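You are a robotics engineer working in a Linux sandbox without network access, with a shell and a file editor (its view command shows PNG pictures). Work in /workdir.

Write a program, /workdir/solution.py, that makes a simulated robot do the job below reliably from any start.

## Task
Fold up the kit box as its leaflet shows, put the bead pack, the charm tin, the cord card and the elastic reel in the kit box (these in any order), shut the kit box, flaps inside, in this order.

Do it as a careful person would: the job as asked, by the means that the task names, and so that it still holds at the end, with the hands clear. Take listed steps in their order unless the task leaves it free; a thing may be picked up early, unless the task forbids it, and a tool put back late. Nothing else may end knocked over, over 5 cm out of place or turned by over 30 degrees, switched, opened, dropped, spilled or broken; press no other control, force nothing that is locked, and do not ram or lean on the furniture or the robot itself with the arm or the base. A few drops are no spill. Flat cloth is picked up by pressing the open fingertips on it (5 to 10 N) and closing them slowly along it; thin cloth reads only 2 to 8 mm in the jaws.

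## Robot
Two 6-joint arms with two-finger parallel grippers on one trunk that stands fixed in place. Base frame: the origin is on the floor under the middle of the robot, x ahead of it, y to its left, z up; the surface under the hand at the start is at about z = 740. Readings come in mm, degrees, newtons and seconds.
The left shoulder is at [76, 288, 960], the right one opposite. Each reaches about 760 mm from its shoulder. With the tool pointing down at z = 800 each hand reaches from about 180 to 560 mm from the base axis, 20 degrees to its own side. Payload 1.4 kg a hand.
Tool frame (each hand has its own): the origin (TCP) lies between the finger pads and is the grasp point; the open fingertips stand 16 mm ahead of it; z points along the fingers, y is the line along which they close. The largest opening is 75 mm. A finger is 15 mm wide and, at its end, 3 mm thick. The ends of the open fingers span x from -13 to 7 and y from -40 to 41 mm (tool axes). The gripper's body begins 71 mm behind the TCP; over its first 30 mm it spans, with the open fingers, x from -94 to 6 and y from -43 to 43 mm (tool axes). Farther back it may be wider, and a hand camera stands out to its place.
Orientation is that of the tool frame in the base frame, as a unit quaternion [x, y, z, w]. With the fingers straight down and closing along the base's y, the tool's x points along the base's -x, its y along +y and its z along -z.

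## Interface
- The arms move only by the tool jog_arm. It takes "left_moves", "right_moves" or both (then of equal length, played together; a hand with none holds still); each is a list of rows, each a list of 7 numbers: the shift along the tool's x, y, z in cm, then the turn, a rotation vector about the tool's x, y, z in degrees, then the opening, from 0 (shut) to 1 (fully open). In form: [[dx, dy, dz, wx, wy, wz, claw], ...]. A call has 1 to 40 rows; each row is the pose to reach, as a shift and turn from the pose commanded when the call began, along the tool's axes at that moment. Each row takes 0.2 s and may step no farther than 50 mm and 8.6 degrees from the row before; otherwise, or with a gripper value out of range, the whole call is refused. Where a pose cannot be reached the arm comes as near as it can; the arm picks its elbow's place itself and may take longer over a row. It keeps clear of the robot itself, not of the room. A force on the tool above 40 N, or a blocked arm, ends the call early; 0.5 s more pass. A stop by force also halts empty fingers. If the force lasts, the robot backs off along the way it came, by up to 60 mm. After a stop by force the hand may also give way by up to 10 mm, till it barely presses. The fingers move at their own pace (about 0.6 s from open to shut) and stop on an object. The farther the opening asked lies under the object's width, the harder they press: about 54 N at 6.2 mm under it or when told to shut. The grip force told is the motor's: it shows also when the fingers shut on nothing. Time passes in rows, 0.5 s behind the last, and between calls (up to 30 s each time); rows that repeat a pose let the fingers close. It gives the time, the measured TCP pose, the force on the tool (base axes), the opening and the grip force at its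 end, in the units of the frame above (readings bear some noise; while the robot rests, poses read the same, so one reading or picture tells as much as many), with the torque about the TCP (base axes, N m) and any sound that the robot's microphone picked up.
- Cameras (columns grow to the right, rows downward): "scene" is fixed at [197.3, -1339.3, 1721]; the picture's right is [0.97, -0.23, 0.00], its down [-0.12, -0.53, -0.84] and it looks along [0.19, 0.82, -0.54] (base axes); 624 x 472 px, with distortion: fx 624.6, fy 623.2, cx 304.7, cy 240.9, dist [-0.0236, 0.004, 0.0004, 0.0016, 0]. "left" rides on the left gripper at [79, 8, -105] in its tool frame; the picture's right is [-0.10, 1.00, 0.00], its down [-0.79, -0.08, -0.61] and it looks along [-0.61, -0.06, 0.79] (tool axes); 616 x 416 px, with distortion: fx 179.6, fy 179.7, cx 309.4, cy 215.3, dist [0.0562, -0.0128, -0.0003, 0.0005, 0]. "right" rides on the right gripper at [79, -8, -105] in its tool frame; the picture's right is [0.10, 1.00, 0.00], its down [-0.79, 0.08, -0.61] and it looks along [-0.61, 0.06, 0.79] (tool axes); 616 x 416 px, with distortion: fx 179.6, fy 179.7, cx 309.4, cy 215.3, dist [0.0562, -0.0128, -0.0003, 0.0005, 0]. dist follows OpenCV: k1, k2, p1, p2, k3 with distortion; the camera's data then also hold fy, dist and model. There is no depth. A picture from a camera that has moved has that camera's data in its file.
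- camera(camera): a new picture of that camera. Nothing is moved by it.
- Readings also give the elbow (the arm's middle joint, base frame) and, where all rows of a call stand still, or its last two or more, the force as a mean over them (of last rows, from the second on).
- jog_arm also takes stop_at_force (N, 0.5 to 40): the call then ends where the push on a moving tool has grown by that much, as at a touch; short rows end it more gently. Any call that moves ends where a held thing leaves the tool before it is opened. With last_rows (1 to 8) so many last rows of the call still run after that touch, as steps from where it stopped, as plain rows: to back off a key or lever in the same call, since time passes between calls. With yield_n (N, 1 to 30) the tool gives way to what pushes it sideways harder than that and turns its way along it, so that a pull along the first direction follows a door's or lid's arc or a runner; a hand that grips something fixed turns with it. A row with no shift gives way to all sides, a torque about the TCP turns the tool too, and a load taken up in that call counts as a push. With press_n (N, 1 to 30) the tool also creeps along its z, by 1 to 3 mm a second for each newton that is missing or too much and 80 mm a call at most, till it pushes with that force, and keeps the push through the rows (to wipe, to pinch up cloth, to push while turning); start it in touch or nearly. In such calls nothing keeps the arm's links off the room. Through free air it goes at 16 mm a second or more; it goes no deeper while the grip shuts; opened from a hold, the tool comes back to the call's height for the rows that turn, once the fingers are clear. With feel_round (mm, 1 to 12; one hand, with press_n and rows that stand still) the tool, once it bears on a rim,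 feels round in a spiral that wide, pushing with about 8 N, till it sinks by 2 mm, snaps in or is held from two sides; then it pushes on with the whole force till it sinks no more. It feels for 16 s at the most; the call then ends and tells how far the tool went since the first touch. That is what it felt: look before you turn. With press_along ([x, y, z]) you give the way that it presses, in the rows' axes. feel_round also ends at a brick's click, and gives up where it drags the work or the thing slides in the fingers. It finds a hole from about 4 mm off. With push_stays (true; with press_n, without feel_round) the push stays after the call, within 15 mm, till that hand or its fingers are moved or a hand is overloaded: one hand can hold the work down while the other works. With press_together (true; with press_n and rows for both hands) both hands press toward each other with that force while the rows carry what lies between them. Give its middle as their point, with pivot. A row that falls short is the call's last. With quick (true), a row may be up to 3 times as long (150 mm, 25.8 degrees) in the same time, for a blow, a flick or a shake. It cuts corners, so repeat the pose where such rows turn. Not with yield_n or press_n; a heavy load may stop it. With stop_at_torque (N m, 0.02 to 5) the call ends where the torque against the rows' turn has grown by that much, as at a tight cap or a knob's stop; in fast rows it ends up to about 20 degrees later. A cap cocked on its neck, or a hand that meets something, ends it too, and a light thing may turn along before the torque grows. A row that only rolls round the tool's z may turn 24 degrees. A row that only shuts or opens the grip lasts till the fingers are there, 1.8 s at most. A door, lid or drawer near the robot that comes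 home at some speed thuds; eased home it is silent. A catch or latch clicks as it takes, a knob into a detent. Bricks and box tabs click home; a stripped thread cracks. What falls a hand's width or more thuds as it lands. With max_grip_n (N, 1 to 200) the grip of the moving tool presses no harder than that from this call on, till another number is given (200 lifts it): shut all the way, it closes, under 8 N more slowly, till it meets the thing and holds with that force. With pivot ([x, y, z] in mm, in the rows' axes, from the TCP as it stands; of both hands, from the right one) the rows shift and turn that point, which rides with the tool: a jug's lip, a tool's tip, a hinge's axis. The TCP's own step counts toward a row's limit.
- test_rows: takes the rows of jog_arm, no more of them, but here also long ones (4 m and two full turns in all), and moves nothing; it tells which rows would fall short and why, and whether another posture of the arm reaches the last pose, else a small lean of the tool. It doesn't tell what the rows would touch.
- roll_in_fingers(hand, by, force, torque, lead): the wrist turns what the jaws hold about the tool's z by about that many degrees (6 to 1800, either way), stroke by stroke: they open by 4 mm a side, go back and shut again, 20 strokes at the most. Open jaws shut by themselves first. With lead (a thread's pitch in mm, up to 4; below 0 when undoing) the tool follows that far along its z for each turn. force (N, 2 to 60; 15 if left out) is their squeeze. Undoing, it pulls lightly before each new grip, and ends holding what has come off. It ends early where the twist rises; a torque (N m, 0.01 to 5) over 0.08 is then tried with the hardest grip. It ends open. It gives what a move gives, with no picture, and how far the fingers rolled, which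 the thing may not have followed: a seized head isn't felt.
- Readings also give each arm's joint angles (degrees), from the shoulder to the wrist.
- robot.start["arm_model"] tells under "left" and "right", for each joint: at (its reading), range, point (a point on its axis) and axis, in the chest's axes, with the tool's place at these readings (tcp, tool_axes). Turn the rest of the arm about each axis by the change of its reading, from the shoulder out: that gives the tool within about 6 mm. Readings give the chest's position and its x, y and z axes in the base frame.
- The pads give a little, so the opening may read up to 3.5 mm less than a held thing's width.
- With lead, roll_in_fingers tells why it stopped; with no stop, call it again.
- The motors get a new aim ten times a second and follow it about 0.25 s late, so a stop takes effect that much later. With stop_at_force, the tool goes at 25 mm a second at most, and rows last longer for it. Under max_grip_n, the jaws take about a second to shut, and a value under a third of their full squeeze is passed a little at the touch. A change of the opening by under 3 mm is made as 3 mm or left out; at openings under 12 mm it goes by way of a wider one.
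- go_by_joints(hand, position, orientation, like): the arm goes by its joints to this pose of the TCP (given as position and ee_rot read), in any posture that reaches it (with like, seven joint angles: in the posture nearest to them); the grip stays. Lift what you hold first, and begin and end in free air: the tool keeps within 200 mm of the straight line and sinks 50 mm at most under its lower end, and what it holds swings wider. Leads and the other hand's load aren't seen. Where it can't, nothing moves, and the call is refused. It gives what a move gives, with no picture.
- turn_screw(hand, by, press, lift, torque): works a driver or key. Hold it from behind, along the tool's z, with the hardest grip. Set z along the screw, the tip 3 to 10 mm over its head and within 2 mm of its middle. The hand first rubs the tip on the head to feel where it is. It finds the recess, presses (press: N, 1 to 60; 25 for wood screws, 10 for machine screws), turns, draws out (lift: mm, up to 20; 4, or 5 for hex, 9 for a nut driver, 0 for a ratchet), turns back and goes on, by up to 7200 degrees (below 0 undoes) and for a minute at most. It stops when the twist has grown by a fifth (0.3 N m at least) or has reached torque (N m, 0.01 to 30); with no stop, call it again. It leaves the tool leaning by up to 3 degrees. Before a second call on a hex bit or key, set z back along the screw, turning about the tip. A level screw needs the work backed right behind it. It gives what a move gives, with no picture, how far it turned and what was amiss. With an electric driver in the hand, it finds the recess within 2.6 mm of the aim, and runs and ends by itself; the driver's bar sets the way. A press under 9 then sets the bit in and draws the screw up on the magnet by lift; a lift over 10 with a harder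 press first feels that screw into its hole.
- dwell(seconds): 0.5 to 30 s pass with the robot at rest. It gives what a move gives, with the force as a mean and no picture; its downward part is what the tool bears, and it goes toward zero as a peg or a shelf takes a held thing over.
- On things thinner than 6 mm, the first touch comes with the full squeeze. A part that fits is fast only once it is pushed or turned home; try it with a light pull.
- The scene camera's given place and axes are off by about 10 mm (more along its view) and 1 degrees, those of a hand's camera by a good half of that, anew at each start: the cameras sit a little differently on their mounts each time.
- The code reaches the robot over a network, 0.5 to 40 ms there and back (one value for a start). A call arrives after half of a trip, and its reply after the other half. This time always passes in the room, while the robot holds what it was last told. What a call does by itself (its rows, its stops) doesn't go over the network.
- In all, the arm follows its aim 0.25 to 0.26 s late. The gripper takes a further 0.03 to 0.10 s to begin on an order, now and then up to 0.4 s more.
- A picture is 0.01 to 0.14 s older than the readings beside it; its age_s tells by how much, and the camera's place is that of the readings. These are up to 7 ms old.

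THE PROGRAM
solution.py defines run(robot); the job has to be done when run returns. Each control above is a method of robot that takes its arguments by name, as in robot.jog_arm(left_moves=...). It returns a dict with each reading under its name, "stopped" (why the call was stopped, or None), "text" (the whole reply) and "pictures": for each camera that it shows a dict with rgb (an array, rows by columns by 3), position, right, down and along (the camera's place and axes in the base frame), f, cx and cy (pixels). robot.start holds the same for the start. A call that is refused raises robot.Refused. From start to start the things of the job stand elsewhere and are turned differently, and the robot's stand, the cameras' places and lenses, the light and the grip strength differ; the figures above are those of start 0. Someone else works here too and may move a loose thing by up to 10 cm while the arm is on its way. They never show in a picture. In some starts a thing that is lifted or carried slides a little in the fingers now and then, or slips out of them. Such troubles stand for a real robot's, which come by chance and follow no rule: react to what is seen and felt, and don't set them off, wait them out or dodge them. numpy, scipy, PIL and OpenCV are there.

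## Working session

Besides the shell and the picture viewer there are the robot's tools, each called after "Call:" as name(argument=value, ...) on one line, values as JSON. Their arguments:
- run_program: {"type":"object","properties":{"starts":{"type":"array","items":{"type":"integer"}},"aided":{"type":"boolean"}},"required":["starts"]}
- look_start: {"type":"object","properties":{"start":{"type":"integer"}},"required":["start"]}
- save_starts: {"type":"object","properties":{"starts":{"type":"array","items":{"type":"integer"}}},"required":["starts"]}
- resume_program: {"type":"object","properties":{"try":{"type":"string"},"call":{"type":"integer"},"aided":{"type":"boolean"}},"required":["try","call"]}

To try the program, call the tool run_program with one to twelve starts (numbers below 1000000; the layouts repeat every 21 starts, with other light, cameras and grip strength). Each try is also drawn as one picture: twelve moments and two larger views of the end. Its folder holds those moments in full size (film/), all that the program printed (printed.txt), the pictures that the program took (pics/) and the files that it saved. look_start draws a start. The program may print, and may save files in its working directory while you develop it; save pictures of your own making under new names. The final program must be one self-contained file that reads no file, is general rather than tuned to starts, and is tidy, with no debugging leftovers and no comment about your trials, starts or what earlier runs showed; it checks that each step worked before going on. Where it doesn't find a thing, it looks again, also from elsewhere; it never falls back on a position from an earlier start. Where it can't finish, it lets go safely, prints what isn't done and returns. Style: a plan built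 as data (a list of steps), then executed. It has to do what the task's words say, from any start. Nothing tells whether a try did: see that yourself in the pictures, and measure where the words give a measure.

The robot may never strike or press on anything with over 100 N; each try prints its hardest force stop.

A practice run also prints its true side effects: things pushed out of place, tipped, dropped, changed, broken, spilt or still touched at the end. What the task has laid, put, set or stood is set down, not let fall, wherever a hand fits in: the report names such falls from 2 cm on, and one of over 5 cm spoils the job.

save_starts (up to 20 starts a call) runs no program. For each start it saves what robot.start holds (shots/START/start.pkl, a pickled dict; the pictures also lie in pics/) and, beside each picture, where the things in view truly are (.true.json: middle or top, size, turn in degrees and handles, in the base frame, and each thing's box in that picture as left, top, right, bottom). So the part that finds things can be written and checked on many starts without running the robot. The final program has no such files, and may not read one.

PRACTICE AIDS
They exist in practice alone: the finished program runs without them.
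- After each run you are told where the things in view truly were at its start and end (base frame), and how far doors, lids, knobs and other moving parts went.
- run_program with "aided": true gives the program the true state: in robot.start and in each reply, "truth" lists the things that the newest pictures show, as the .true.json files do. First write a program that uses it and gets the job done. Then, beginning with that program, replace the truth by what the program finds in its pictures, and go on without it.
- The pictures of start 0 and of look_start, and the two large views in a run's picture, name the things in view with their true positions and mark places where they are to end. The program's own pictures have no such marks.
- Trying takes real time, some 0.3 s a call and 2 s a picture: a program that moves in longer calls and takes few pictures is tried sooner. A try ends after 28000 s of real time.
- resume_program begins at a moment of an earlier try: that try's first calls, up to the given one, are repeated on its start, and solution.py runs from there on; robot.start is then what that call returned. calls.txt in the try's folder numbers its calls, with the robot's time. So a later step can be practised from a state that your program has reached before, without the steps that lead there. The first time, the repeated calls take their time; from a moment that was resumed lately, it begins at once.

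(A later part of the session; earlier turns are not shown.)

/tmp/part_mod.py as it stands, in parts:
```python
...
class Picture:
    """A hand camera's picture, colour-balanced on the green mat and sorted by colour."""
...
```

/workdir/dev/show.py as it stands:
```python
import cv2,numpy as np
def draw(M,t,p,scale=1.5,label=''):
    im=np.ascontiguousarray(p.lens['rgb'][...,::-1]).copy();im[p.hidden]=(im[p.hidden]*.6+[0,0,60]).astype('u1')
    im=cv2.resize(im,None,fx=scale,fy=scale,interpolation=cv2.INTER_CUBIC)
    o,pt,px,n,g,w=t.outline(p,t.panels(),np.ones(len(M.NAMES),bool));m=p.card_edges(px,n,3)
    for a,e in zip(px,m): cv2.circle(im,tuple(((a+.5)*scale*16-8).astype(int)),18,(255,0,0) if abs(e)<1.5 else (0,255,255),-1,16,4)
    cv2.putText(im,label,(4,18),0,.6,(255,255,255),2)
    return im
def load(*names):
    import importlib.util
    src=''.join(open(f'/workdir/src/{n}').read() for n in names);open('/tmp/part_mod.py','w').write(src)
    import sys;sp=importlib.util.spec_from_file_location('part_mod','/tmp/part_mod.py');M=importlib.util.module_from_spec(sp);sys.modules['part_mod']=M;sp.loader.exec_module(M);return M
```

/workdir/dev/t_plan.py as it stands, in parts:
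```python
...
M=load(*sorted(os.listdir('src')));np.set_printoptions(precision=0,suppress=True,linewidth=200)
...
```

```bash
cd /workdir && sed -n 291,540p src/i_steps.py
```

```text
    def perform(self, job, worker, holder):
        arms, hand = job.arms, worker.hand
        stroke = partial(worker.stroke, flap=job.tracker.angles["flap"])
        begin = job.tracker.angles["back wall"] + job.tracker.angles["lid"]

        def contact(slope):
            return tip_of(stroke(slope)), unit(tip_of(stroke(slope + 2)) - tip_of(stroke(slope - 2)))

        job.approach({hand: stroke(begin, out=45), holder.hand: holder.stroke()}, gap={hand: 34})
        job.hold(holder, 12)
        arms.go({hand: stroke(begin, out=45)})
        arms.go({hand: stroke(begin)}, mm=12)
        job.grip(hand, stroke(begin), "flap")
        job.follow(hand, stroke, contact, lambda slope: 2.0, begin, self.SLOPE, step=15)
        arms.wait(5)
        job.braced(hand, [stroke(slope) for slope in (75, 60, 45)], np.zeros(3), mm=20)
        arms.go({hand: stroke(45)}, gap={hand: 40}, hold=2)
        arms.go({hand: stroke(45, out=50)})
        job.tracker.expect_angles(self.result)
        angles = job.review(self.ranges)
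        if angles["back wall"] + angles["lid"] < 27:
            raise Failed("it lies too low")


class Pack(Step):
    """Take a good from where it lies and set it down on the box's floor."""

    def __init__(self, name):
        self.name, self.good, self.title = name, GOODS[name], f"put the {name} in the box"

    def span(self, camera):
        """The good's size along the jaws, with the camera at a bearing from its length."""
        return self.good.length if camera % 180 else self.good.width

    def obstacles(self):
        """Points on the card and on the goods that are packed before this one."""
        points = [self.card()]
        for good in (step.good for step in PLAN[:PLAN.index(self)] if isinstance(step, Pack)):
            top = patch(np.subtract(good.slot, 40), np.add(good.slot, 40), 4, 3 + good.height - TABLE)
            points.append(top[good.distance(top, (*good.slot, 0), good.length) < 0])
        return np.vstack(points)

    def best_pick(self, job, hand, camera, pitch):
        """The best grasp that can end with this attitude in the box, and its margin."""
        place, span = job.table.goods[self.name], self.span(camera)
        points = apply(inverse(on_table(place)) @ on_table(job.tracker.place), self.obstacles())
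        cameras = camera + np.arange(0, 360, 20 if self.good.round else 180)
        rated = [(None, -np.inf)]
        for play in (24, 10):
            picks = parts(hand, grasp, [((0, 0), job.table.foot(place))], cameras, [pitch], gap=min(span + play, OPENING))
            rated += [(pick, job.planner.margin(pick, on_table([place]), self.name)[0] + pick.cost - 4 * (play < 24))
                      for pick in clear_of(points[norm(points) < 250], picks, 0)]
        return max(rated, key=lambda pair: pair[1])

    def teams(self, job):
        if self.name not in job.table.goods:
            self.find(job)
        teams, points = [], self.obstacles()
        for hand, camera in itertools.product(("right", "left"), (180, 270, 0, 90)):
            drops = parts(hand, grasp, [(self.good.slot, 3.0)], [camera], (21, 12, 30, 38), gap=self.span(camera) + 6)
            for drop in clear_of(points, drops, 0):
                drop.cost += np.clip(7 - self.best_pick(job, hand, *drop.stroke.args)[1], 0, 50)
                drop.cost += (self.span(camera) > 50) + 2 * (hand == "left")
                teams.append((drop,))
        return teams

    def find(self, job):
        if not any(job.spot(self.name, job.view(views)) for views in SURVEY):
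            raise Failed("it is not to be seen")

    def over(self, job, pick, place, height):
        return inverse(job.arms.frame) @ on_table(place) @ pick.stroke((0, 0), job.table.foot(place) + height)

    @staticmethod
    def headway(job, T, least):
        """How high a hand has to go between a pose and the box's floor; the lid may be in between."""
        return least if tip_of(T)[1] < 60 else job.headroom()

    def take(self, job, pick):
        """Look at the good on the way down, feel how high it stands, and shut the fingers on it."""
        arms, goods, hand, name = job.arms, job.table.goods, pick.hand, self.name
        first = goods[name]

        def over(height):
            return self.over(job, pick, goods[name], height)

        def go_down(height, gap):
            if norm(goods[name][:2] - first[:2]) > 35:
                raise Failed("it has been moved")
            arms.go({hand: over(height)}, gap={hand: gap}, mm=15, hold=1)

        high = self.headway(job, over(0), 95)
        arms.rise(hand, height=max(high, self.headway(job, arms.pose(hand), 100)))
        arms.rise(OTHER[hand], height=job.headroom())
        arms.travel({hand: over(high), OTHER[hand]: None}, gap={hand: OPENING})
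        arms.go({hand: over(85)})
        pictures = [arms.picture(hand)]
        if not (job.spot(name, pictures, first) or job.spot(name, pictures)):
            del goods[name]
            raise Failed("it is gone")
        go_down(42, OPENING)
        if job.spot(name, closer := [arms.picture(hand)], goods[name]):
            pictures = closer
        go_down(20, pick.gap)
        arms.go({hand: over(-9)}, {hand: -1.5 * Z}, mm=6, hold=1)
        higher = arms.tip(hand)[2] - job.table.foot(goods[name]) - HALF_CARD
        if higher > 12:
            raise Failed("a finger stands on something")
        job.spot(name, pictures, goods[name], higher)
        arms.go({hand: over(higher)}, mm=5, hold=1)
        arms.go({hand: over(higher)}, gap={hand: 0.0}, hold=6, max_grip_n=16)
        return goods.pop(name)

    @staticmethod
    def set_down(arms, hand, T):
        arms.go({hand: shift(z=6) @ T}, mm=12)
        arms.go({hand: shift(z=-2) @ T}, push={hand: -1.5 * Z}, mm=3, hold=1)
        held = arms.gap(hand)
        arms.go({hand: arms.pose(hand)}, gap={hand: held + 9}, hold=3, max_grip_n=200)
        arms.rise(hand, height=100)
        return held

    def perform(self, job, drop):
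        arms, hand, (camera, pitch) = job.arms, drop.hand, drop.stroke.args

        def check(gap):
            if abs(gap - self.span(camera)) > 7:
                raise Failed("it is not between the fingers")

        pick = self.best_pick(job, hand, camera, pitch)[0]
        if pick is None:
            raise Failed("there is no room for the fingers")
        source = self.take(job, pick)
        check(arms.gap(hand))
        try:
            high = self.headway(job, arms.pose(hand), 62)
            arms.go({hand: self.over(job, pick, source, high - BOARD.height)}, mm=20)
            check(arms.gap(hand))
            arms.travel({hand: drop.stroke(self.good.slot, high), OTHER[hand]: None})
            check(arms.gap(hand))
            job.look_again(hand)
            arms.go({hand: drop.stroke(self.good.slot, 52)}, mm=10, hold=1)
            check(self.set_down(arms, hand, drop.stroke(self.good.slot, 3)))
        except Failed:
            if arms.laden(hand):
                arms.rise(hand, height=job.headroom())
                arms.travel({hand: self.over(job, pick, source, 64)})
                self.set_down(arms, hand, self.over(job, pick, source, 0))
            raise


class Shut(Step):
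    """Push the lid over, steer its flap behind the front wall with a finger, and press it down."""
    title, result = "shut the box", {"back wall": 90, "lid": 90, "flap": 90}
    ranges = {"back wall": np.arange(26, 95, 4), "lid": np.arange(0, 101, 4)}
    RADIUS = 60.0

    def find_teams(self):
        pushers = parts("left", on_lid, [(37, 3, self.RADIUS, 60, 20), (90, 40, self.RADIUS, 40),
                                         (90, 65, self.RADIUS, 35), (90, 90, self.RADIUS, 35)], (15, 28, 0), (1,))
        guides = parts("right", before_box, [(-45, 43, 60), (-45, 43, 60), (-96, 59, 13), (-50, 51, 13)], (20, 30, 10), (-1,))
        return pairs(pushers, guides)

    def perform(self, job, pusher, guide):
        arms, front = job.arms, guide.stroke
        wall, lid = (job.tracker.angles[name] for name in ("back wall", "lid"))

        def stroke(raised, off=0.0):
            back = min(raised - lid, 91)
            return pusher.stroke(back, raised - back, self.RADIUS, np.interp(raised, [45, 140], [60, 35]), off)

        def contact(raised):
            return tip_of(stroke(raised)), unit(tip_of(stroke(raised + 4)) - tip_of(stroke(raised - 4)))

        behind = stroke(wall + lid, 14)
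        job.approach({"left": shift(y=85) @ behind, "right": front(-45, 43, 60)})
        arms.go({"left": shift(y=70, z=25) @ behind, "right": front(-45, 52, 60)})
        arms.go({"right": front(-45, 43, 60)}, push={"right": (0, 1, -12)}, mm=5, hold=2)
        arms.go({"left": behind}, mm=15)
        job.follow("left", stroke, contact, lambda raised: 2.0, wall + lid, 153, step=15)
        arms.go({"left": stroke(154), "right": front(-45, 48, 60)}, push={"left": (0, -1.2, -2.5)})
        job.steer({"left": stroke(154), "right": front(-47, 54, 60)}, 2)
        arms.go({"right": [front(-75, 60, 60), front(-100, 64, 45), front(-98, 59, 13)]}, mm=12, push={"right": arms.push("right")})
        job.steer({"left": stroke(159), "right": front(-94, 59, 13)}, 2)
        for y, z in ((-78, 59), (-72, 56), (-66, 53), (-60, 51), (-55, 50)):
            job.steer({"left": stroke(158), "right": front(y, z, 13)})
        for _ in range(6):
            job.steer({"left": stroke(158), "right": front(-50, 51, 13)})
            if arms.tip("right")[1] > -53:
                break
        height = max(arms.tip("left")[2], tip_of(stroke(158))[2])
        for raised in (162, 166, 169, 170, 170, 170):
            job.steer({"left": stroke(raised), "right": front(-51, 51, 13)})
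            if arms.tip("left")[2] < height - 7:
                break
        arms.go({"right": front(-80, 56, 13)}, mm=10)
        arms.go({"left": stroke(176)}, push={"left": (0, -2, -4)}, mm=4)
        job.steer({"left": stroke(179)}, 3)
        job.ease("left")
        job.tracker.expect_angles(self.result)
        angles = job.review(self.ranges)
        if angles["back wall"] + angles["lid"] < 170:
            raise Failed("the lid stands open")


PLAN = [
    FoldUp("left side", 160, 85, 12, (0, 25, -25)), FoldUp("right side", 160, 85, 12, (0, 25, -25)),
    FoldBackEar("left"), FoldFrontEar("left"), FoldBackEar("right"), FoldFrontEar("right"),
    LockFront(),
    FoldUp("flap", 106, 48, 7, (0, 35, -35)),
    FoldUp("left wing", 167, 100, 12, (0, -12, 12)), FoldUp("right wing", 167, 100, 12, (0, -12, 12)),
    RaiseLid(),
    Pack("bead pack"), Pack("cord card"), Pack("charm tin"), Pack("elastic reel"),
    Shut(),
]
ATTEMPTS = 4


def attempt(job, steps):
    """Do the first of these steps; if it fails, look how things stand and try again, in another way if there is one."""
    team = ()
    for tried in range(ATTEMPTS):
        try:
            if tried:
                job.let_go()
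                job.review(steps[0].ranges)
            team = job.make_ready(steps)
            return steps[0].perform(job, *team)
        except Failed as trouble:
            print(f"{steps[0].title}: {trouble}")
            for part in team:
                part.cost += 1.5
    raise Failed(f"{ATTEMPTS} tries did not do it")


def run(robot):
    job, todo = Job(robot), list(PLAN)
    try:
        job.survey()
        while todo:
            attempt(job, todo)
            todo.pop(0)
    except Failed as trouble:
        print(f"Giving up: {trouble}. Not done: {'; '.join(step.title for step in todo)}.")
    try:
        job.let_go()
    except Failed as trouble:
        print(f"The hands may not be clear: {trouble}.")
```

```bash
cd /workdir && cat runs/073_start117/log.txt | cut -c1-200; ls runs/073_start117/pics | head -30; grep -n "pics@" runs/073_start*/log.txt
```

```text
3 view/travel L(379,230,899)e(-1,0,-1)g75 R(359,-169,901)e(-1,1,1)g75
6 view/travel L(468,190,849)e(-2,0,-1)g75 R(438,-41,858)e(-2,-1,-2)g75
9 view/travel L(399,201,860)e(-1,1,-0)g75 R(428,-122,850)e(-2,-2,0)g75
12 view/travel L(428,170,858)e(-2,0,-2)g75 R(399,-130,878)e(-1,0,-2)g75
   look@14 BAD n10 fit5,9 place(450,100,0) 
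   look@14 BAD n10 fit4,10 place(450,100,0) 
   look@14 BAD n10 fit0,5 place(450,100,0) 
   look@14 BAD n10 fit0,28 place(450,100,0) 
   FAILED the blank is not to be seen
15 <module>/let_go L(428,170,858)e(0,0,-0)g75 R(398,-131,877)e(-1,-1,-1)g75
16 let_go/get_in_st
17 let_go/get_in_st
== end @17 21s real 62s {'rfe': -0.0, 'RS': 0.0, 'fw': -0.0, 'wt': -0.0, 'iw': -0.0, 'rbe': 0.0, 'bw': -0.0, 'lfe': -0.0, 'LS': 0.0, 'rw': 0.0, 'lbe': 0.0}
000_left.json
000_left.png
000_right.json
000_right.png
000_scene.json
000_scene.png
001_left.json
001_left.png
002_right.json
002_right.png
004_left.json
004_left.png
005_right.json
005_right.png
008_left.json
008_left.png
009_right.json
009_right.png
012_left.json
012_left.png
013_right.json
013_right.png
015_left.json
015_left.png
016_right.json
016_right.png
runs/073_start108/log.txt:424:   pics@411 26,34,0,84,83,124,36 57,57,0,80,16,106,88
runs/073_start108/log.txt:451:   pics@439 25,35,0,84,82,124,34 57,58,0,78,17,105,88
runs/073_start109/log.txt:347:   pics@344 2,51,0,84,38,49,-76 44,43,0,89,8,79,34
runs/073_start110/log.txt:452:   pics@441 36,33,0,86,79,132,31 50,44,0,106,-8,82,62
```

```bash
cd /workdir && cat src/c_vision.py
```

```text
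# ---------------------------------------------------------------- pictures

MAT_TINT = np.array([-0.25, -0.08])     # log(red / green), log(blue / green)


def read_tool(reply, hand):
    return pose(Rotation.from_quat(reply[f"{hand}_ee_rot"]).as_matrix(), reply[f"{hand}_position"])


def read_camera(data):
    axes = np.column_stack([data["right"], data["down"], data["along"]])
    return pose(Rotation.from_matrix(axes).as_matrix(), data["position"])


def disc(size):
    return cv2.getStructuringElement(cv2.MORPH_ELLIPSE, (size, size))


def opened(mask, size):
    return cv2.morphologyEx(mask.astype("u1"), cv2.MORPH_OPEN, disc(size)) > 0


def grown(mask, size):
    return cv2.dilate(mask.astype("u1"), disc(size)) > 0


def tint(rgb):
    logs = np.log(rgb + 4.0)
    return logs[..., 0] - logs[..., 1], logs[..., 2] - logs[..., 1]


class Picture:
    """A hand camera's picture, colour-balanced on the green mat and sorted by colour."""

    def __init__(self, hand, lens, q, gap):
        self.hand, self.lens, self.q, self.gap = hand, lens, q, gap
        rgb = cv2.GaussianBlur(np.asarray(self.lens["rgb"], "f4"), (0, 0), 0.6)
        red, blue = tint(rgb)
        greenish = (red < -0.15) & (blue < 0.02) & (blue > -0.25) & (rgb[..., 1] > 60)
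        if greenish.mean() > 0.02:
            gain = np.exp(MAT_TINT - [np.median(red[greenish]), np.median(blue[greenish])])
            rgb *= np.array([gain[0], 1.0, gain[1]], "f4")
        self.rgb = rgb
        self.magenta = rgb[..., 0] + rgb[..., 2] - 2 * rgb[..., 1]
        red, blue = tint(cv2.GaussianBlur(rgb, (0, 0), 0.8))
        self.red, self.blue = red, blue
        dark = rgb.max(-1) < 0.33 * np.percentile(rgb[..., 1], 80)
        self.pink = (red > 0.11) & (red + blue > 0.15) & (blue > -0.05) & (blue < red + 0.06) & ~dark
        self.mat = (red < -0.13) & (red + blue < -0.19) & (blue > -0.22) & (blue > red) & ~dark
        grey = ~self.pink & ~self.mat & (abs(red) < 0.16) & (abs(blue - red) < 0.16) | dark
        core = opened(grey, 11)
        self.hidden = grown(core | opened(grey, 5) & grown(core, 25), 5)
        self.glare = rgb.min(-1) > 205

    def contrast(self):
        """From 0 on plain surfaces to 1 at sharp edges and on the corrugation of cut card."""
        level = np.log(cv2.GaussianBlur(self.rgb, (0, 0), 0.5) + 10).mean(-1)
        detail = level - cv2.GaussianBlur(level, (0, 0), 1.5)
        return np.minimum(np.sqrt(cv2.GaussianBlur(detail ** 2, (0, 0), 1.2)) / 0.08, 1.0)

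    def project(self, camera, points):
        """Pixels of points seen from a camera pose; NaN outside the lens's field."""
        local = (points - camera[:3, 3]) @ camera[:3, :3]
        depth = np.where(local[..., 2] > 5, local[..., 2], np.nan)
        x, y = local[..., 0] / depth, local[..., 1] / depth
        r2 = x * x + y * y
        k1, k2, p1, p2, k3 = self.lens["dist"]
        scale = np.where(r2 < 4.2, 1 + r2 * (k1 + r2 * (k2 + r2 * k3)), np.nan)
        u = x * scale + 2 * p1 * x * y + p2 * (r2 + 2 * x * x)
        v = y * scale + p1 * (r2 + 2 * y * y) + 2 * p2 * x * y
        return np.stack([self.lens["f"] * u + self.lens["cx"], self.lens["fy"] * v + self.lens["cy"]], -1)

    def slopes(self, camera, points):
        """Pixels of points, and how they change per mm along x, y and z."""
        pixels = self.project(camera, points)
        return pixels, 10 * (self.project(camera, points[:, None] + 0.1 * np.eye(3)) - pixels[:, None])

    @staticmethod
    def sample(layer, pixels, outside=0.0, order=0):
        where = np.nan_to_num(pixels, nan=-9.0)
        return ndimage.map_coordinates(layer, [where[..., 1], where[..., 0]], order=order, cval=outside)

    def card_edges(self, pixels, normals, radius):
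        """How far along each normal the pink card ends, within a radius; NaN where it does not."""
        offsets = np.arange(-radius - 3, radius + 3.01, 0.5)
        line = pixels[:, None] + normals[:, None] * offsets[:, None]
        level = self.sample(self.magenta, line, np.nan, order=1)
        pink, hidden = self.sample(self.pink, line), self.sample(self.hidden, line, 1)
        drop = np.nan_to_num(level[:, 5:-7] - level[:, 7:-5])
        inside, beyond = level[:, 2:-10], np.minimum(level[:, 8:-4], level[:, 10:-2])
        valid = pink[:, 1:-11] & ~hidden[:, 6:-6] & ~hidden[:, 10:-2] & (beyond < 0.5 * inside)
        valid &= (drop >= np.roll(drop, 1, 1)) & (drop >= np.roll(drop, -1, 1)) & (drop > 5)
        valid[:, [0, -1]] = False
        offsets = offsets[6:-6]
        best = np.where(valid, np.minimum(drop, 14) * np.exp(-(offsets / radius) ** 2), 0).argmax(1)
        row, best = np.arange(len(best)), np.clip(best, 1, len(offsets) - 2)
        before, peak, after = (drop[row, best + k] for k in (-1, 0, 1))
        fine = np.clip(0.5 * (before - after) / (before - 2 * peak + after - 1e-6), -1, 1)
        return np.where(valid[row, best], offsets[best] + 0.5 * fine, np.nan)

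    def fingertip(self, near, way):
        """The pixel of a dark fingertip that points along `way`, on a lighter ground, or None."""
        frame = np.array([[-way[1], way[0]], way])
        offsets = grid(np.arange(-26, 26, 0.5), np.arange(-30, 26, 0.5)).reshape(104, 112, 2)
        patch = self.sample(self.rgb[..., :2].max(-1), near + offsets @ frame, order=1)
        dark, light = np.percentile(patch[30:74, :16], 20), np.percentile(patch[:, -30:], 15)
        parts = ndimage.label(patch < (dark + light) / 2)[0]
        roots = parts[30:74, 4][parts[30:74, 4] > 0]
        if light < 1.4 * dark or not len(roots):
            return None
        finger = offsets[parts == np.bincount(roots).argmax()]
        end = finger[:, 1].max()
        point = finger[finger[:, 1] > end - 2]
        if end > 22 or np.ptp(point[:, 0]) > 7:
            return None
        return near + np.array([point[:, 0].mean(), end]) @ frame


# ---------------------------------------------------------------- where things are

class Tracker:
    """A Kalman filter over the arms' errors, the box's place and its creases' angles.

    An arm truly stands at its readings plus fixed joint offsets plus offsets that
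    drift with its posture, on a shifted shoulder; its camera sits off its mount.
    """
    OFFSET = {"left": slice(0, 6), "right": slice(21, 27)}
    DRIFT = {"left": slice(6, 12), "right": slice(27, 33)}
    BASE = {"left": slice(12, 15), "right": slice(33, 36)}
    MOUNT = {"left": slice(15, 21), "right": slice(36, 42)}
    PLACE, TILT, ANGLES = slice(42, 45), slice(45, 48), slice(48, 48 + len(CREASES))
    DRIFT_SPREAD = np.array([0.12, 0.15, 0.2, 0.3, 0.3, 0.3])

    def __init__(self, start):
        self.mounts = {h: inverse(read_tool(start, h)) @ read_camera(start["pictures"][h]) for h in HANDS}
        self.posture = {h: joints_for(h, read_tool(start, h)) for h in HANDS}
        arm = [1.5, 1.5, 2, 3, 2, 2, *self.DRIFT_SPREAD, 12, 12, 6, 7, 7, 7, 1.2, 1.2, 1.2]
        self.x = np.zeros(self.ANGLES.stop)
        self.P = np.diag(np.square(2 * arm + [300, 300, 90] + [0.05] * 3 + [0.3] * len(CREASES)))

    @property
    def place(self):
        return self.x[self.PLACE].copy()

    @property
    def angles(self):
        return dict(zip(CREASES, self.x[self.ANGLES]))

    def forget(self, part, value, spread):
        index = np.arange(len(self.x))[part]
        self.x[index], self.P[index], self.P[:, index] = value, 0.0, 0.0
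        self.P[index, index] = np.square(spread)

    def expect_place(self, place, mm=6.0, degrees=3.0):
        self.forget(self.PLACE, place, [mm, mm, degrees])

    def expect_angles(self, angles, spread=4.0):
        for name, angle in angles.items():
            self.forget(self.ANGLES.start + CREASES.index(name), angle, spread)

    def tool(self, hand, q):
        """The tool's true pose at these joint readings."""
        x = self.x
        return shift(*x[self.BASE[hand]]) @ tool_at(hand, q + x[self.OFFSET[hand]] + x[self.DRIFT[hand]])

    def joints(self, hand, T):
        """The joint readings at which the tool truly has these poses."""
        x = self.x
        return joints_for(hand, shift(*-x[self.BASE[hand]]) @ T) - x[self.OFFSET[hand]] - x[self.DRIFT[hand]]

    def mount(self, hand):
        offset, angles = np.split(self.x[self.MOUNT[hand]], 2)
        return self.mounts[hand] @ pose(turn(unit(angles), norm(angles)), offset)

    def camera(self, picture):
        return self.tool(picture.hand, picture.q) @ self.mount(picture.hand)

    def own_gripper(self, picture):
        """The pixels that the gripper under the camera covers."""
        half = picture.gap / 2
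        finger = [(x, half + y, z) for x, y, z in ((8, -2, 18), (8, 5, 18), (-8, -2, 18), (-8, 5, 18),
                                                   (8, -2, -71), (8, 26, -71), (-94, -2, -71), (-94, 26, -71))]
        mask = np.zeros(picture.mat.shape, "u1")
        for corners in (finger, np.array(finger) * (1, -1, 1), grid((-96, 12), (-46, 46), (-62, -101))):
            pixels = picture.project(self.mount(picture.hand), np.array(corners, float))
            cv2.fillConvexPoly(mask, cv2.convexHull(pixels[np.isfinite(pixels[:, 0])].astype("i4")), 1)
        return mask > 0

    def box(self):
        lift, nod, roll = self.x[self.TILT]
        return on_table(self.place) @ pose(turn(X, nod) @ turn(Y, roll), lift * Z)

    def panels(self, angles=None):
        return self.box() @ np.array(list(fold({**self.angles, **(angles or {})}).values()))

    def outline(self, picture, places, chosen):
        """The rim points of chosen panels at which the picture should show the pink ending."""
        camera = self.camera(picture)
        eye, keep = camera[:3, 3], chosen[RIM_OWNER]
        owners, cut = RIM_OWNER[keep], RIM_CUT[keep]
        points = carried(places, owners, RIM_POINT[keep])
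        outward = np.einsum("nij,nj->ni", places[owners, :3, :3], RIM_NORMAL[keep])
        facing = places[owners, :3, 2]
        facing = facing * np.sign(((eye - points) * facing).sum(1))[:, None]
        points = points + HALF_CARD * facing
        pixels, slopes = picture.slopes(camera, points)
        along = np.einsum("ni,nij->nj", np.cross(outward, facing), slopes)
        normals = unit(along[:, ::-1] * (1, -1))
        gradient = np.einsum("nij,nj->ni", slopes, normals)
        sense = np.sign((gradient * outward).sum(1))[:, None]
        normals, gradient = normals * sense, gradient * sense
        aside = 2.5 * gradient / np.square(gradient).sum(1)[:, None]
        rays = np.nan_to_num(points - eye + np.array([0 * aside, -aside, aside, 5 * outward]))
        at, inner, outer, beside = first_card(places, eye, rays.reshape(-1, 3)).reshape(4, -1)
        stripe = cut & (-2 * HALF_CARD * (gradient * facing).sum(1) > 1.3)
        slit = abs(beside - 1) < 0.03
        seen = (at > 0.985) & np.isfinite(inner) & (np.isinf(outer) | stripe) & ~slit
        seen &= ((gradient * outward).sum(1) > 0.2) & ~picture.sample(picture.hidden, pixels, 1)
        weights = np.minimum(norm(along), 1.0)
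        return [a[seen] for a in (owners, points, pixels, normals, gradient, weights)]

    def sensitivity(self, picture, points, gradient, owners=None):
        """How each measurement along a gradient changes with each state."""
        hand, x = picture.hand, self.x
        J = np.zeros((len(points), len(x)))

        def turning(centres, axes):
            return np.radians(np.cross(points, gradient) @ axes.T - gradient @ np.cross(axes, centres).T)

        camera = self.camera(picture)
        J[:, self.MOUNT[hand]] = -np.hstack([gradient @ camera[:3, :3], turning(camera[:3, 3], camera[:3, :3].T)])
        if owners is not None:
            *_, centres, axes = arm_chain(hand, picture.q + x[self.OFFSET[hand]] + x[self.DRIFT[hand]])
            J[:, self.OFFSET[hand]] = J[:, self.DRIFT[hand]] = -turning(centres + x[self.BASE[hand]], axes)
            J[:, self.BASE[hand]] = -gradient
            box, places = self.box(), self.panels()[1:]
            nod, roll, yaw = turning(box[:3, 3], box[:3, :3].T).T
            J[:, self.PLACE] = np.column_stack([gradient[:, :2], yaw])
            J[:, self.TILT] = np.column_stack([gradient[:, 2], nod, roll])
            hinges = np.array([apply(T, PANELS[name].hinge) for name, T in zip(CREASES, places)])
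            axes = np.array([T[:3, :3] @ PANELS[name].axis for name, T in zip(CREASES, places)])
            J[:, self.ANGLES] = turning(hinges, axes) * MOVED_BY[owners]
        return J

    def correct(self, prior, J, misses, weights):
        """One Gauss-Newton step from the present state; gives the covariance after it."""
        known = np.linalg.inv(self.P)
        P = np.linalg.inv(known + J.T @ (J * weights[:, None]))
        self.x = self.x + P @ (J.T @ (weights * misses) + known @ (prior - self.x))
        return P

    def use_fingertips(self, picture):
        """Correct the camera's mount by where the open fingers' points show."""
        hand = picture.hand
        local = APEX + np.outer([-1, 1], Y) * (picture.gap / 2 + 1.7)
        tool = self.tool(hand, picture.q)
        points = apply(tool, local)
        pixels, slopes = picture.slopes(self.camera(picture), points)
        found = [picture.fingertip(at, unit(tool[:3, 2] @ slope)) for at, slope in zip(pixels, slopes)]
        if any(pixel is None for pixel in found):
            return False
        J = self.sensitivity(picture, np.repeat(points, 2, 0), slopes.transpose(0, 2, 1).reshape(4, 3))
        misses = (np.array(found) - pixels).ravel()
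        if misses @ np.linalg.solve(J @ self.P @ J.T + np.eye(4), misses) > 20:
            return False
        self.P = self.correct(self.x, J, misses, np.full(4, 1.0))
        return True

    def move_on(self, picture, load=0.0):
        """Let the drifting offsets fade with the change of posture, and loosen under a load."""
        hand = picture.hand
        keep = np.exp(-norm(picture.q - self.posture[hand]) / 60 - 0.02)
        self.posture[hand], part = picture.q, self.DRIFT[hand]
        self.x[part] *= keep
        self.P[part] *= keep
        self.P[:, part] *= keep
        self.P[part, part] += np.diag(self.DRIFT_SPREAD ** 2 * (1 - keep ** 2 + (load / 4) ** 2))

    def fit(self, picture, chosen, prior, radii):
        """Fit the chosen panels' outline; gives the covariance, and how much of the outline was met."""
        P, met, expected = self.P, 0.0, 0.0
        for radius in radii:
            owners, points, pixels, normals, gradient, weights = self.outline(picture, self.panels(), chosen)
            misses = picture.card_edges(pixels, normals, radius)
            found = np.isfinite(misses)
            met, expected = weights[abs(misses) < 1.5].sum(), weights.sum()
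            if found.sum() < 12:
                break
            J = self.sensitivity(picture, points[found], gradient[found], owners[found])
            begin, left = self.x, misses[found]
            for scale in np.array([0.6, 0.3, 0.15]) * radius:
                scale = max(scale, 0.7)
                trust = weights[found] / (1 + (left / scale) ** 2) ** 2 / (2.0 * scale) ** 2
                self.x = begin
                P = self.correct(prior, J, misses[found], trust)
                left = misses[found] - J @ (self.x - begin)
        return P, met, expected

    def in_sight(self, picture, places, chosen):
        """The pixels that the chosen panels cover, points along their cut edges, and each one's share of an edge."""
        camera, keep = self.camera(picture), chosen[RIM_OWNER]
        eye, owners, tangents = camera[:3, 3], RIM_OWNER[keep], np.cross(RIM_NORMAL[keep], Z)
        points, ahead = (carried(places, owners, RIM_POINT[keep] + step) for step in (0, tangents))
        pixels = picture.project(camera, points)
        shares = np.minimum(norm(picture.project(camera, ahead) - pixels), 1.0)
        shown, covered = np.isfinite(shares), np.zeros(picture.mat.shape, "u1")
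        for owner in np.unique(owners[shown]):
            cv2.fillConvexPoly(covered, cv2.convexHull(pixels[shown & (owners == owner)].round().astype("i4")), 1)
        shown &= RIM_CUT[keep] & (first_card(places, eye, points - eye) > 0.96)
        return covered > 0, pixels[shown], shares[shown]

    def agreement(self, picture, creases, trials):
        """How well the picture bears out each trial of angles for some creases, as the log of a likelihood.

        What counts is pink where panels would be and sharp contrast along their edges, unless the rest explains it.
        """
        chosen, rest = hung_on(creases), self.panels()
        rest[chosen] = shift(z=-TABLE)
        covered, pixels, _ = self.in_sight(picture, rest, ~chosen)
        faces = (1.0 * picture.pink - picture.mat) * ~grown(covered, 7) / 128
        edges, scores = (0.75 * picture.contrast() - 0.45) * ~opened(picture.hidden & ~picture.glare, 15), []
        for pixel in pixels.round().astype(int).tolist():
            cv2.circle(edges, pixel, 4, 0.0, -1)
        for trial in trials:
            covered, pixels, shares = self.in_sight(picture, self.panels(dict(zip(creases, trial))), chosen)
            scores.append(faces[covered].sum() + shares @ picture.sample(edges, pixels, order=1))
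        return np.array(scores)

    def overlap(self, picture, places):
        """How well the box covers the picture's pink at each of these places."""
        panels = np.array(list(fold(self.angles).values()))
        inside = carried(panels, FACE_OWNER, FACE_POINT)[::6]
        around = carried(panels, RIM_OWNER, RIM_POINT + 10 * RIM_NORMAL)[RIM_CUT][::4]
        eye = apply(inverse(self.box()), self.camera(picture)[:3, 3])
        around = around[np.isinf(first_card(panels, eye, around - eye))]
        votes = np.where(picture.pink, 1.0, np.where(picture.hidden, 0.0, -1.0)).astype("f4")
        votes, scores = cv2.GaussianBlur(votes, (0, 0), 2), []
        points = np.vstack([inside, around])
        weights = np.r_[np.ones(len(inside)), np.full(len(around), -0.6)]
        for some in np.array_split(places, len(places) // 2000 + 1):
            frames = on_table(some)
            world = points @ frames[:, :3, :3].transpose(0, 2, 1) + frames[:, None, :3, 3]
            scores.append(picture.sample(votes, picture.project(self.camera(picture), world)) @ weights)
        return np.concatenate(scores)

    def candidates(self, pictures, mm, degrees):
        """Places round the believed one at which the box could lie, the likeliest first."""
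        def scored(centre, span, step, arc, notch):
            across = np.arange(-span, span + 1, step)
            places = centre + grid(across, across, np.arange(-arc, arc + 1, notch))
            return places[np.argsort(-sum(self.overlap(picture, places) for picture in pictures))]

        places = scored(self.place, mm, 16, degrees, 8)
        for _ in range(4):
            if len(places):
                yield scored(places[0], 16, 4, 8, 2)[0]
                places = places[(abs(wrap(places[:, 2] - places[0, 2])) > 30) | (norm(places - places[0]) > 60)]

    def update(self, picture, unknown=(), begin=None):
        """Take in a picture, leaving out what hangs on creases of unknown angle; False if it does not fit."""
        chosen, prior = ~hung_on(unknown), self.x.copy()
        if begin is not None:
            self.x[self.PLACE] = begin
        P, met, expected = self.fit(picture, chosen, prior, (20, 12, 7, 4, 3, 3))
        self.last_fit = met, expected
        if met < max(20, 0.55 * expected):
            self.x = prior
            return False
        self.P = P
        return True
```

```bash
cd /workdir && cat dev/pic.py | head -30; python3 dev/pic.py v/a.png runs/073_start117/pics/000_scene.png runs/073_start117/pics/001_left.png runs/073_start117/pics/002_right.png runs/073_start117/pics/004_left.png runs/073_start117/pics/005_right.png runs/073_start117/pics/008_left.png; cat dev/t_sur.py
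```

```text
"pic.py out files...: tile pictures (optionally crop x0,y0,x1,y1 and scale) into v/out.png"
import sys,cv2,numpy as np
a=sys.argv[2:];crop=None;sc=1;cols=2
while '=' in a[0]:
    k,v=a.pop(0).split('=')
    if k=='c': crop=list(map(int,v.split(',')))
    if k=='s': sc=float(v)
    if k=='n': cols=int(v)
I=[cv2.imread(f) for f in a]
if crop: I=[i[crop[1]:crop[3],crop[0]:crop[2]] for i in I]
I=[cv2.resize(i,None,fx=sc,fy=sc,interpolation=cv2.INTER_CUBIC if sc>1 else cv2.INTER_AREA) for i in I];h,w=I[0].shape[:2];I=[cv2.resize(i,(w,h)) for i in I]
while len(I)%cols: I.append(I[0]*0)
cv2.imwrite(f'/workdir/v/{sys.argv[1]}.png',np.vstack([np.hstack(I[i:i+cols]) for i in range(0,len(I),cols)]))
"t_sur.py RUN START: replay the survey's search on a run's pictures"
import sys,pickle,glob,json,os;sys.path.insert(0,'/workdir/dev');os.chdir('/workdir')
from t_plan import *
import cv2
def lens(f):
    d=json.load(open(f[:-3]+'json'));d['rgb']=cv2.imread(f)[...,::-1].copy();return d
def setup(r,s):
    d=f'runs/{r:03d}_start{s}';t=M.Tracker(pickle.load(open(f'shots/{s}/start.pkl','rb')))
    P=[]
    for f in sorted(glob.glob(d+'/pics/*.png'))[3:13]:
        h=f.split('_')[-1][:-4];l=lens(f);P.append(M.Picture(h,l,M.joints_for(h,M.read_camera(l)@M.inverse(t.mounts[h])),75))
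    j=M.Job.__new__(M.Job);j.tracker=t;j.arms=type('A',(),{})();return j,P
if __name__=='__main__':
    j,P=setup(int(sys.argv[1]),int(sys.argv[2]));t=j.tracker;np.set_printoptions(precision=1)
    print([t.use_fingertips(p) for p in P]);t.expect_place((450,100,0))
    u=M.Tracker.update
    def spy(s,p,*a): r=u(s,p,*a);print('  ',p.hand[0],r,np.round(s.last_fit).astype(int),s.place.round(),end=';');return r
    M.Tracker.update=spy
    for c in list(t.candidates(P[:2],192,180))[:2]: print('\ncand',c);print(j.take_in(P,c,30,roughly=True))
```

View /workdir/v/a.png

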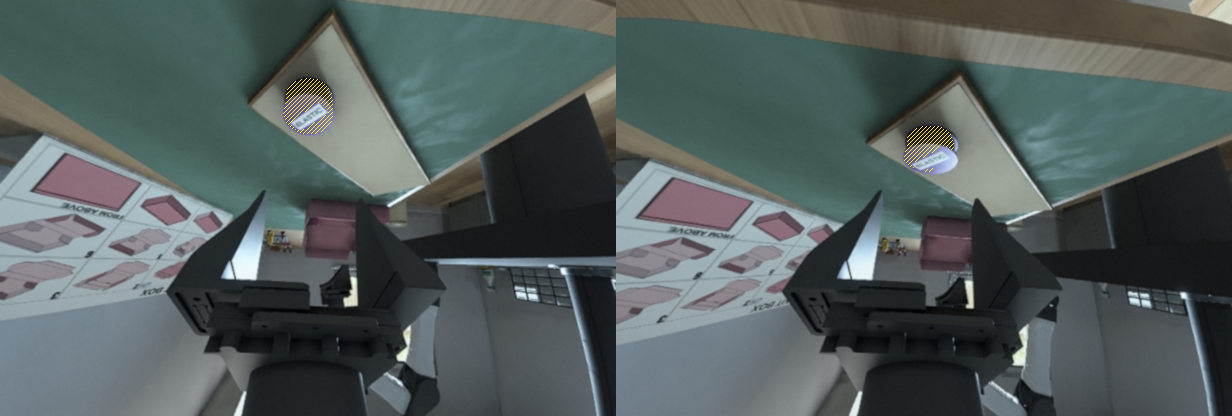

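```bash
cd /workdir && P=runs/073_start117/pics; python3 dev/pic.py a $P/001_left.png $P/002_right.png $P/004_left.png $P/005_right.png $P/008_left.png $P/000_scene.png; ls shots | tr '\n' ' '
```

```text
0 1 10 11 12 13 14 15 16 17 18 19 2 3 4 5 6 7 8 9 
```

View /workdir/v/a.png

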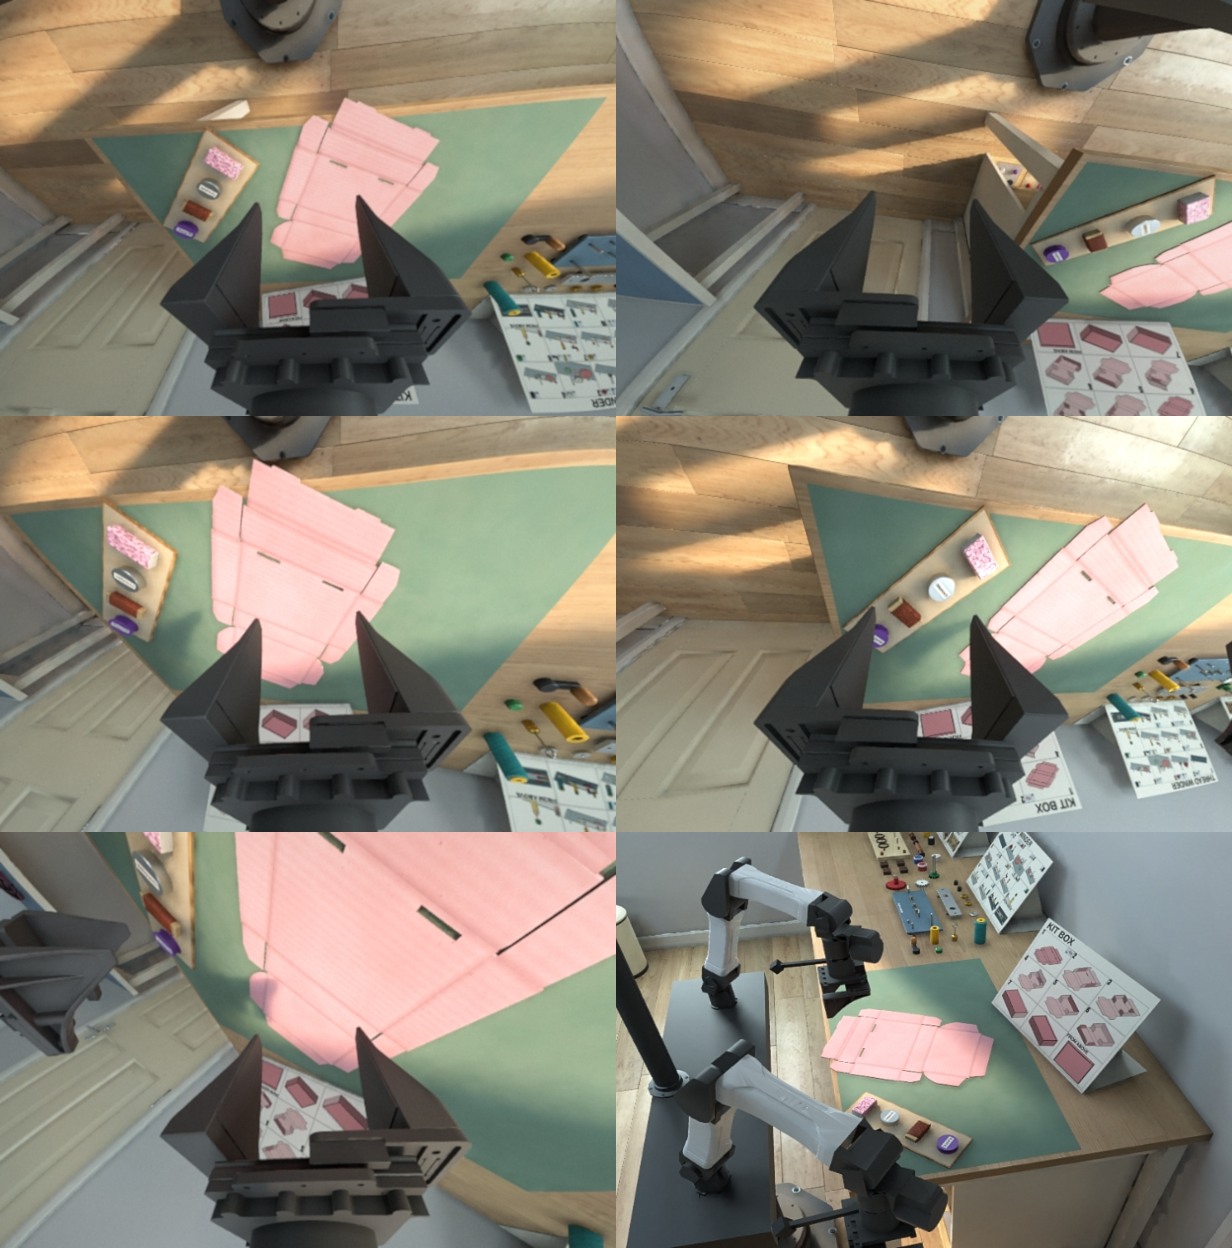

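```bash
cd /workdir && cat > dev/t_mask.py <<'E'
"t_mask.py files...: colour classes of hand pictures -> v/mask.png"
import sys,json;sys.path.insert(0,'/workdir/dev')
from t_plan import M
import cv2,numpy as np
def lens(f):
    d=json.load(open(f[:-3]+'json'));d['rgb']=cv2.imread(f)[...,::-1].copy();return d
def draw(p):
    o=(p.rgb.clip(0,255)*0.6).astype('u1');o[p.hidden]=(o[p.hidden]*0.5+np.array([0,0,110])).astype('u1');o[p.pink]=(255,60,200);o[p.mat]=(0,200,0);o[p.pink&p.hidden]=(150,60,255);o[p.mat&p.hidden]=(0,150,200)
    return o[...,::-1]
if __name__=='__main__':
    I=[cv2.resize(draw(M.Picture('left',lens(f),None,75)),None,fx=.66,fy=.66,interpolation=cv2.INTER_AREA) for f in sys.argv[1:]]
    while len(I)%3:I.append(I[0]*0)
    cv2.imwrite('/workdir/v/mask.png',np.vstack([np.hstack(I[i:i+3]) for i in range(0,len(I),3)]))
E
P=runs/073_start117/pics; python3 dev/t_mask.py $P/001_left.png $P/002_right.png $P/004_left.png $P/005_right.png $P/008_left.png $P/009_right.png; head -20 dev/t_plan.py; cat src/e_scene.py
```

```text
import sys,pickle,time,glob,os;sys.path.insert(0,'dev')
from show import *
M=load(*sorted(os.listdir('src')));np.set_printoptions(precision=0,suppress=True,linewidth=200)
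D=pickle.load(open('dev/tabs.pkl','rb'))
def mkjob(s):
    j=M.Job.__new__(M.Job);j.tracker=M.Tracker.__new__(M.Tracker);j.tracker.__dict__=pickle.loads(pickle.dumps(D[s][0]));j.table=M.Table.__new__(M.Table);j.table.__dict__=pickle.loads(pickle.dumps(D[s][1]));j.planner=M.Planner(j.tracker,j.table);return j
short=lambda st:''.join(w[0] for w in st.title.split()[1:] if w not in('the','up','in','box','and')) or 'shut'
def sim(s,verbose=False):
    j=mkjob(s);t0=time.time();out=[]
    for i,st in enumerate(M.PLAN):
        for _ in range(6):
            team,m=j.planner.choose(st.teams(j))
            if m>=M.ENOUGH: break
            grips=M.side_grips() if j.tracker.angles['left side']>55 else M.flat_grips()
            path=j.planner.route(grips,(k.teams(j) for k in M.PLAN[i:]))
            if len(path)<2: break
            g,path=j.planner.leg(grips,path);j.tracker.expect_place(path[-1]);out.append('>%d,%d,%d'%tuple(path[-1]))
        out.append(f'{short(st)}{m:.0f}' if m>=M.ENOUGH else f'**{short(st)}{m:.0f}**')
        if verbose: print(st.title,[(p.hand[0],p.stroke.args) for p in team])
        j.tracker.expect_angles(st.result)
# ---------------------------------------------------------------- the table and the goods

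LEAFLET_HEIGHT = 320.0


@dataclass
class Thing:
    """A flat block, or a disc if it is as long as it is wide."""
    length: float
    width: float
    height: float
    coloured: float         # the length of the part that has its colour
    colour: object = None   # tells its pixels by their tint
    slot: tuple = None      # its place in the box

    @property
    def round(self):
        return self.length == self.width

    def distance(self, points, place, length):
        """How far points lie outside its outline."""
        local = (points[..., :2] - place[:2]) @ turn(Z, place[2])[:2, :2]
        if self.round:
            return norm(local) - self.width / 2
        beyond = abs(local) - (length / 2, self.width / 2)
        return norm(np.maximum(beyond, 0)) + np.minimum(beyond.max(-1), 0)

    def match(self, votes, points, yaws):
        """The place at which its outline best parts high votes within from low ones without, and how well."""
        cell = points[1, 0, 0] - points[0, 0, 0]
        count = int((np.hypot(self.length, self.width) / 2 + 10) / cell)
        across, scores = cell * np.arange(-count, count + 1), []
        for yaw in yaws:
            beyond = self.distance(grid(across, across), (0, 0, yaw), self.coloured).reshape(len(across), -1)
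            inside = np.clip(0.5 - beyond / cell, 0, 1)
            around = (1 - inside) * (beyond < 9)
            stencil = (inside / inside.sum() - around / around.sum()) / 2
            scores.append(cv2.filter2D(votes, -1, stencil, borderType=cv2.BORDER_CONSTANT))
        score = np.max(scores)
        k, i, j = np.median(np.argwhere(np.array(scores) >= score - 0.004), 0).round().astype(int)
        return np.array([*points[i, j, :2], yaws[k]]), score


BOARD = Thing(290, 100, 6, 290)
GOODS = {
    "bead pack": Thing(58, 30, 17, 56, lambda r, b: (r > 0.08) & (b > 0.03) & (abs(b - r + 0.01) < 0.1), (-42, -25)),
    "cord card": Thing(62, 32, 17, 46, lambda r, b: (r > 0.3) & (b < -0.08) & (r + b > 0.12), (42, -25)),
    "charm tin": Thing(43, 43, 17, 43, lambda r, b: (abs(r + 0.045) < 0.08) & (abs(b - 0.05) < 0.1), (-42, 25)),
    "elastic reel": Thing(46, 46, 16, 46, lambda r, b: (b > 0.28) & (b > r + 0.1), (42, 25)),
}


def patch(low, high, cell, height=0.0):
    """A grid of points at a height over the table."""
    xs, ys = (np.arange(a, b, cell) for a, b in zip(low, high))
    return grid(xs, ys, [TABLE + height]).reshape(len(xs), len(ys), 3)


def from_above(tracker, pictures, masks, points, heights=(0.0,)):
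    """Votes from -1 to 1 on whether masks show over points at all these heights; 0 where nothing is seen."""
    total, count = 0.0, 1e-9
    for picture, mask in zip(pictures, masks):
        camera, layer = tracker.camera(picture), np.where(tracker.own_gripper(picture), np.nan, 2.0 * mask - 1)
        values = np.min([picture.sample(layer, picture.project(camera, points + z * Z), np.nan, 1) for z in heights], 0)
        weights = np.isfinite(values) * (200 / norm(points - camera[:3, 3])) ** 3
        total, count = total + weights * np.nan_to_num(values), count + weights
    return total / count * (count > 0.02)


def find_good(tracker, pictures, good, low, high, foot):
    """The place (x, y, yaw) of a good that stands at a height within a rectangle, or None."""
    masks, yaws = [], np.arange(0, 180, 15.0)
    for picture in pictures:
        coloured = opened(good.colour(picture.red, picture.blue) & ~tracker.own_gripper(picture), 3)
        gleaming = (picture.blue > 0.06) & (picture.rgb[..., 1] > 140) & grown(opened(coloured, 7), 41)
        masks.append(~opened(~(coloured | gleaming), 15))
    for cell in (2.0, 1.0):
        points = patch(low, high, cell, foot)
        votes = from_above(tracker, pictures, masks, points, (3.0, good.height))
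        place, score = good.match(votes, points, [0.0] if good.round else yaws)
        low, high, yaws = place[:2] - 50, place[:2] + 50, place[2] + np.arange(-14, 15, 2.0)
    return place if score > 0.42 else None


class Table:
    """The mat, and how far points stay from what lies on it and stands round it."""

    def __init__(self, tracker, pictures):
        points = patch((100, -600), (1000, 800), 4.0)
        local = apply(inverse(tracker.box()), points)
        blank = grown(np.any([panel.covers(local) for panel in PANELS.values()], 0), 7)
        votes = from_above(tracker, pictures, [p.mat for p in pictures], points)
        mat = opened(votes > 0, 3)
        parts = ndimage.label(mat | blank)[0]
        mat &= parts == parts[blank].max()
        xs, ys = points[mat.sum(1) > 20, 0, 0], points[0, mat.sum(0) > 12, 1]
        self.low, self.high = np.array([xs[0], ys[0]]), np.array([xs[-1], ys[-1]])
        inside = ((points[..., :2] > self.low) & (points[..., :2] < self.high)).all(-1)
        self.board = BOARD.match(np.where(inside & ~blank, -votes, -1.0), points, np.arange(0, 180, 3.0))[0]
        self.goods = {}

    def foot(self, place):
        """How high over the table a good stands at a place."""
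        return BOARD.height * (BOARD.distance(place, self.board, BOARD.length) < 0)

    def from_edge(self, points):
        """How far points lie within the table's near and right edges."""
        return (points[..., :2] - self.low).min(-1) + 15

    def room(self, points, but=None):
        """The distance of points from the leaflet and the tools behind the mat, and from the goods.

        The board counts too, unless a good is left out in order to take it.
        """
        solids = [((self.high + (-30, 70) - points[..., :2]).min(-1), LEAFLET_HEIGHT)]
        solids += [(GOODS[name].distance(points, place, GOODS[name].length), self.foot(place) + GOODS[name].height)
                   for name, place in self.goods.items() if name != but]
        if not but:
            solids.append((BOARD.distance(points, self.board, BOARD.length), BOARD.height))
        aside = np.array([solid[0] for solid in solids])
        above = np.array([points[..., 2] - TABLE - solid[1] for solid in solids])
        return np.where((aside > 0) & (above > 0), np.hypot(aside, above), np.maximum(aside, above)).min(0)
```

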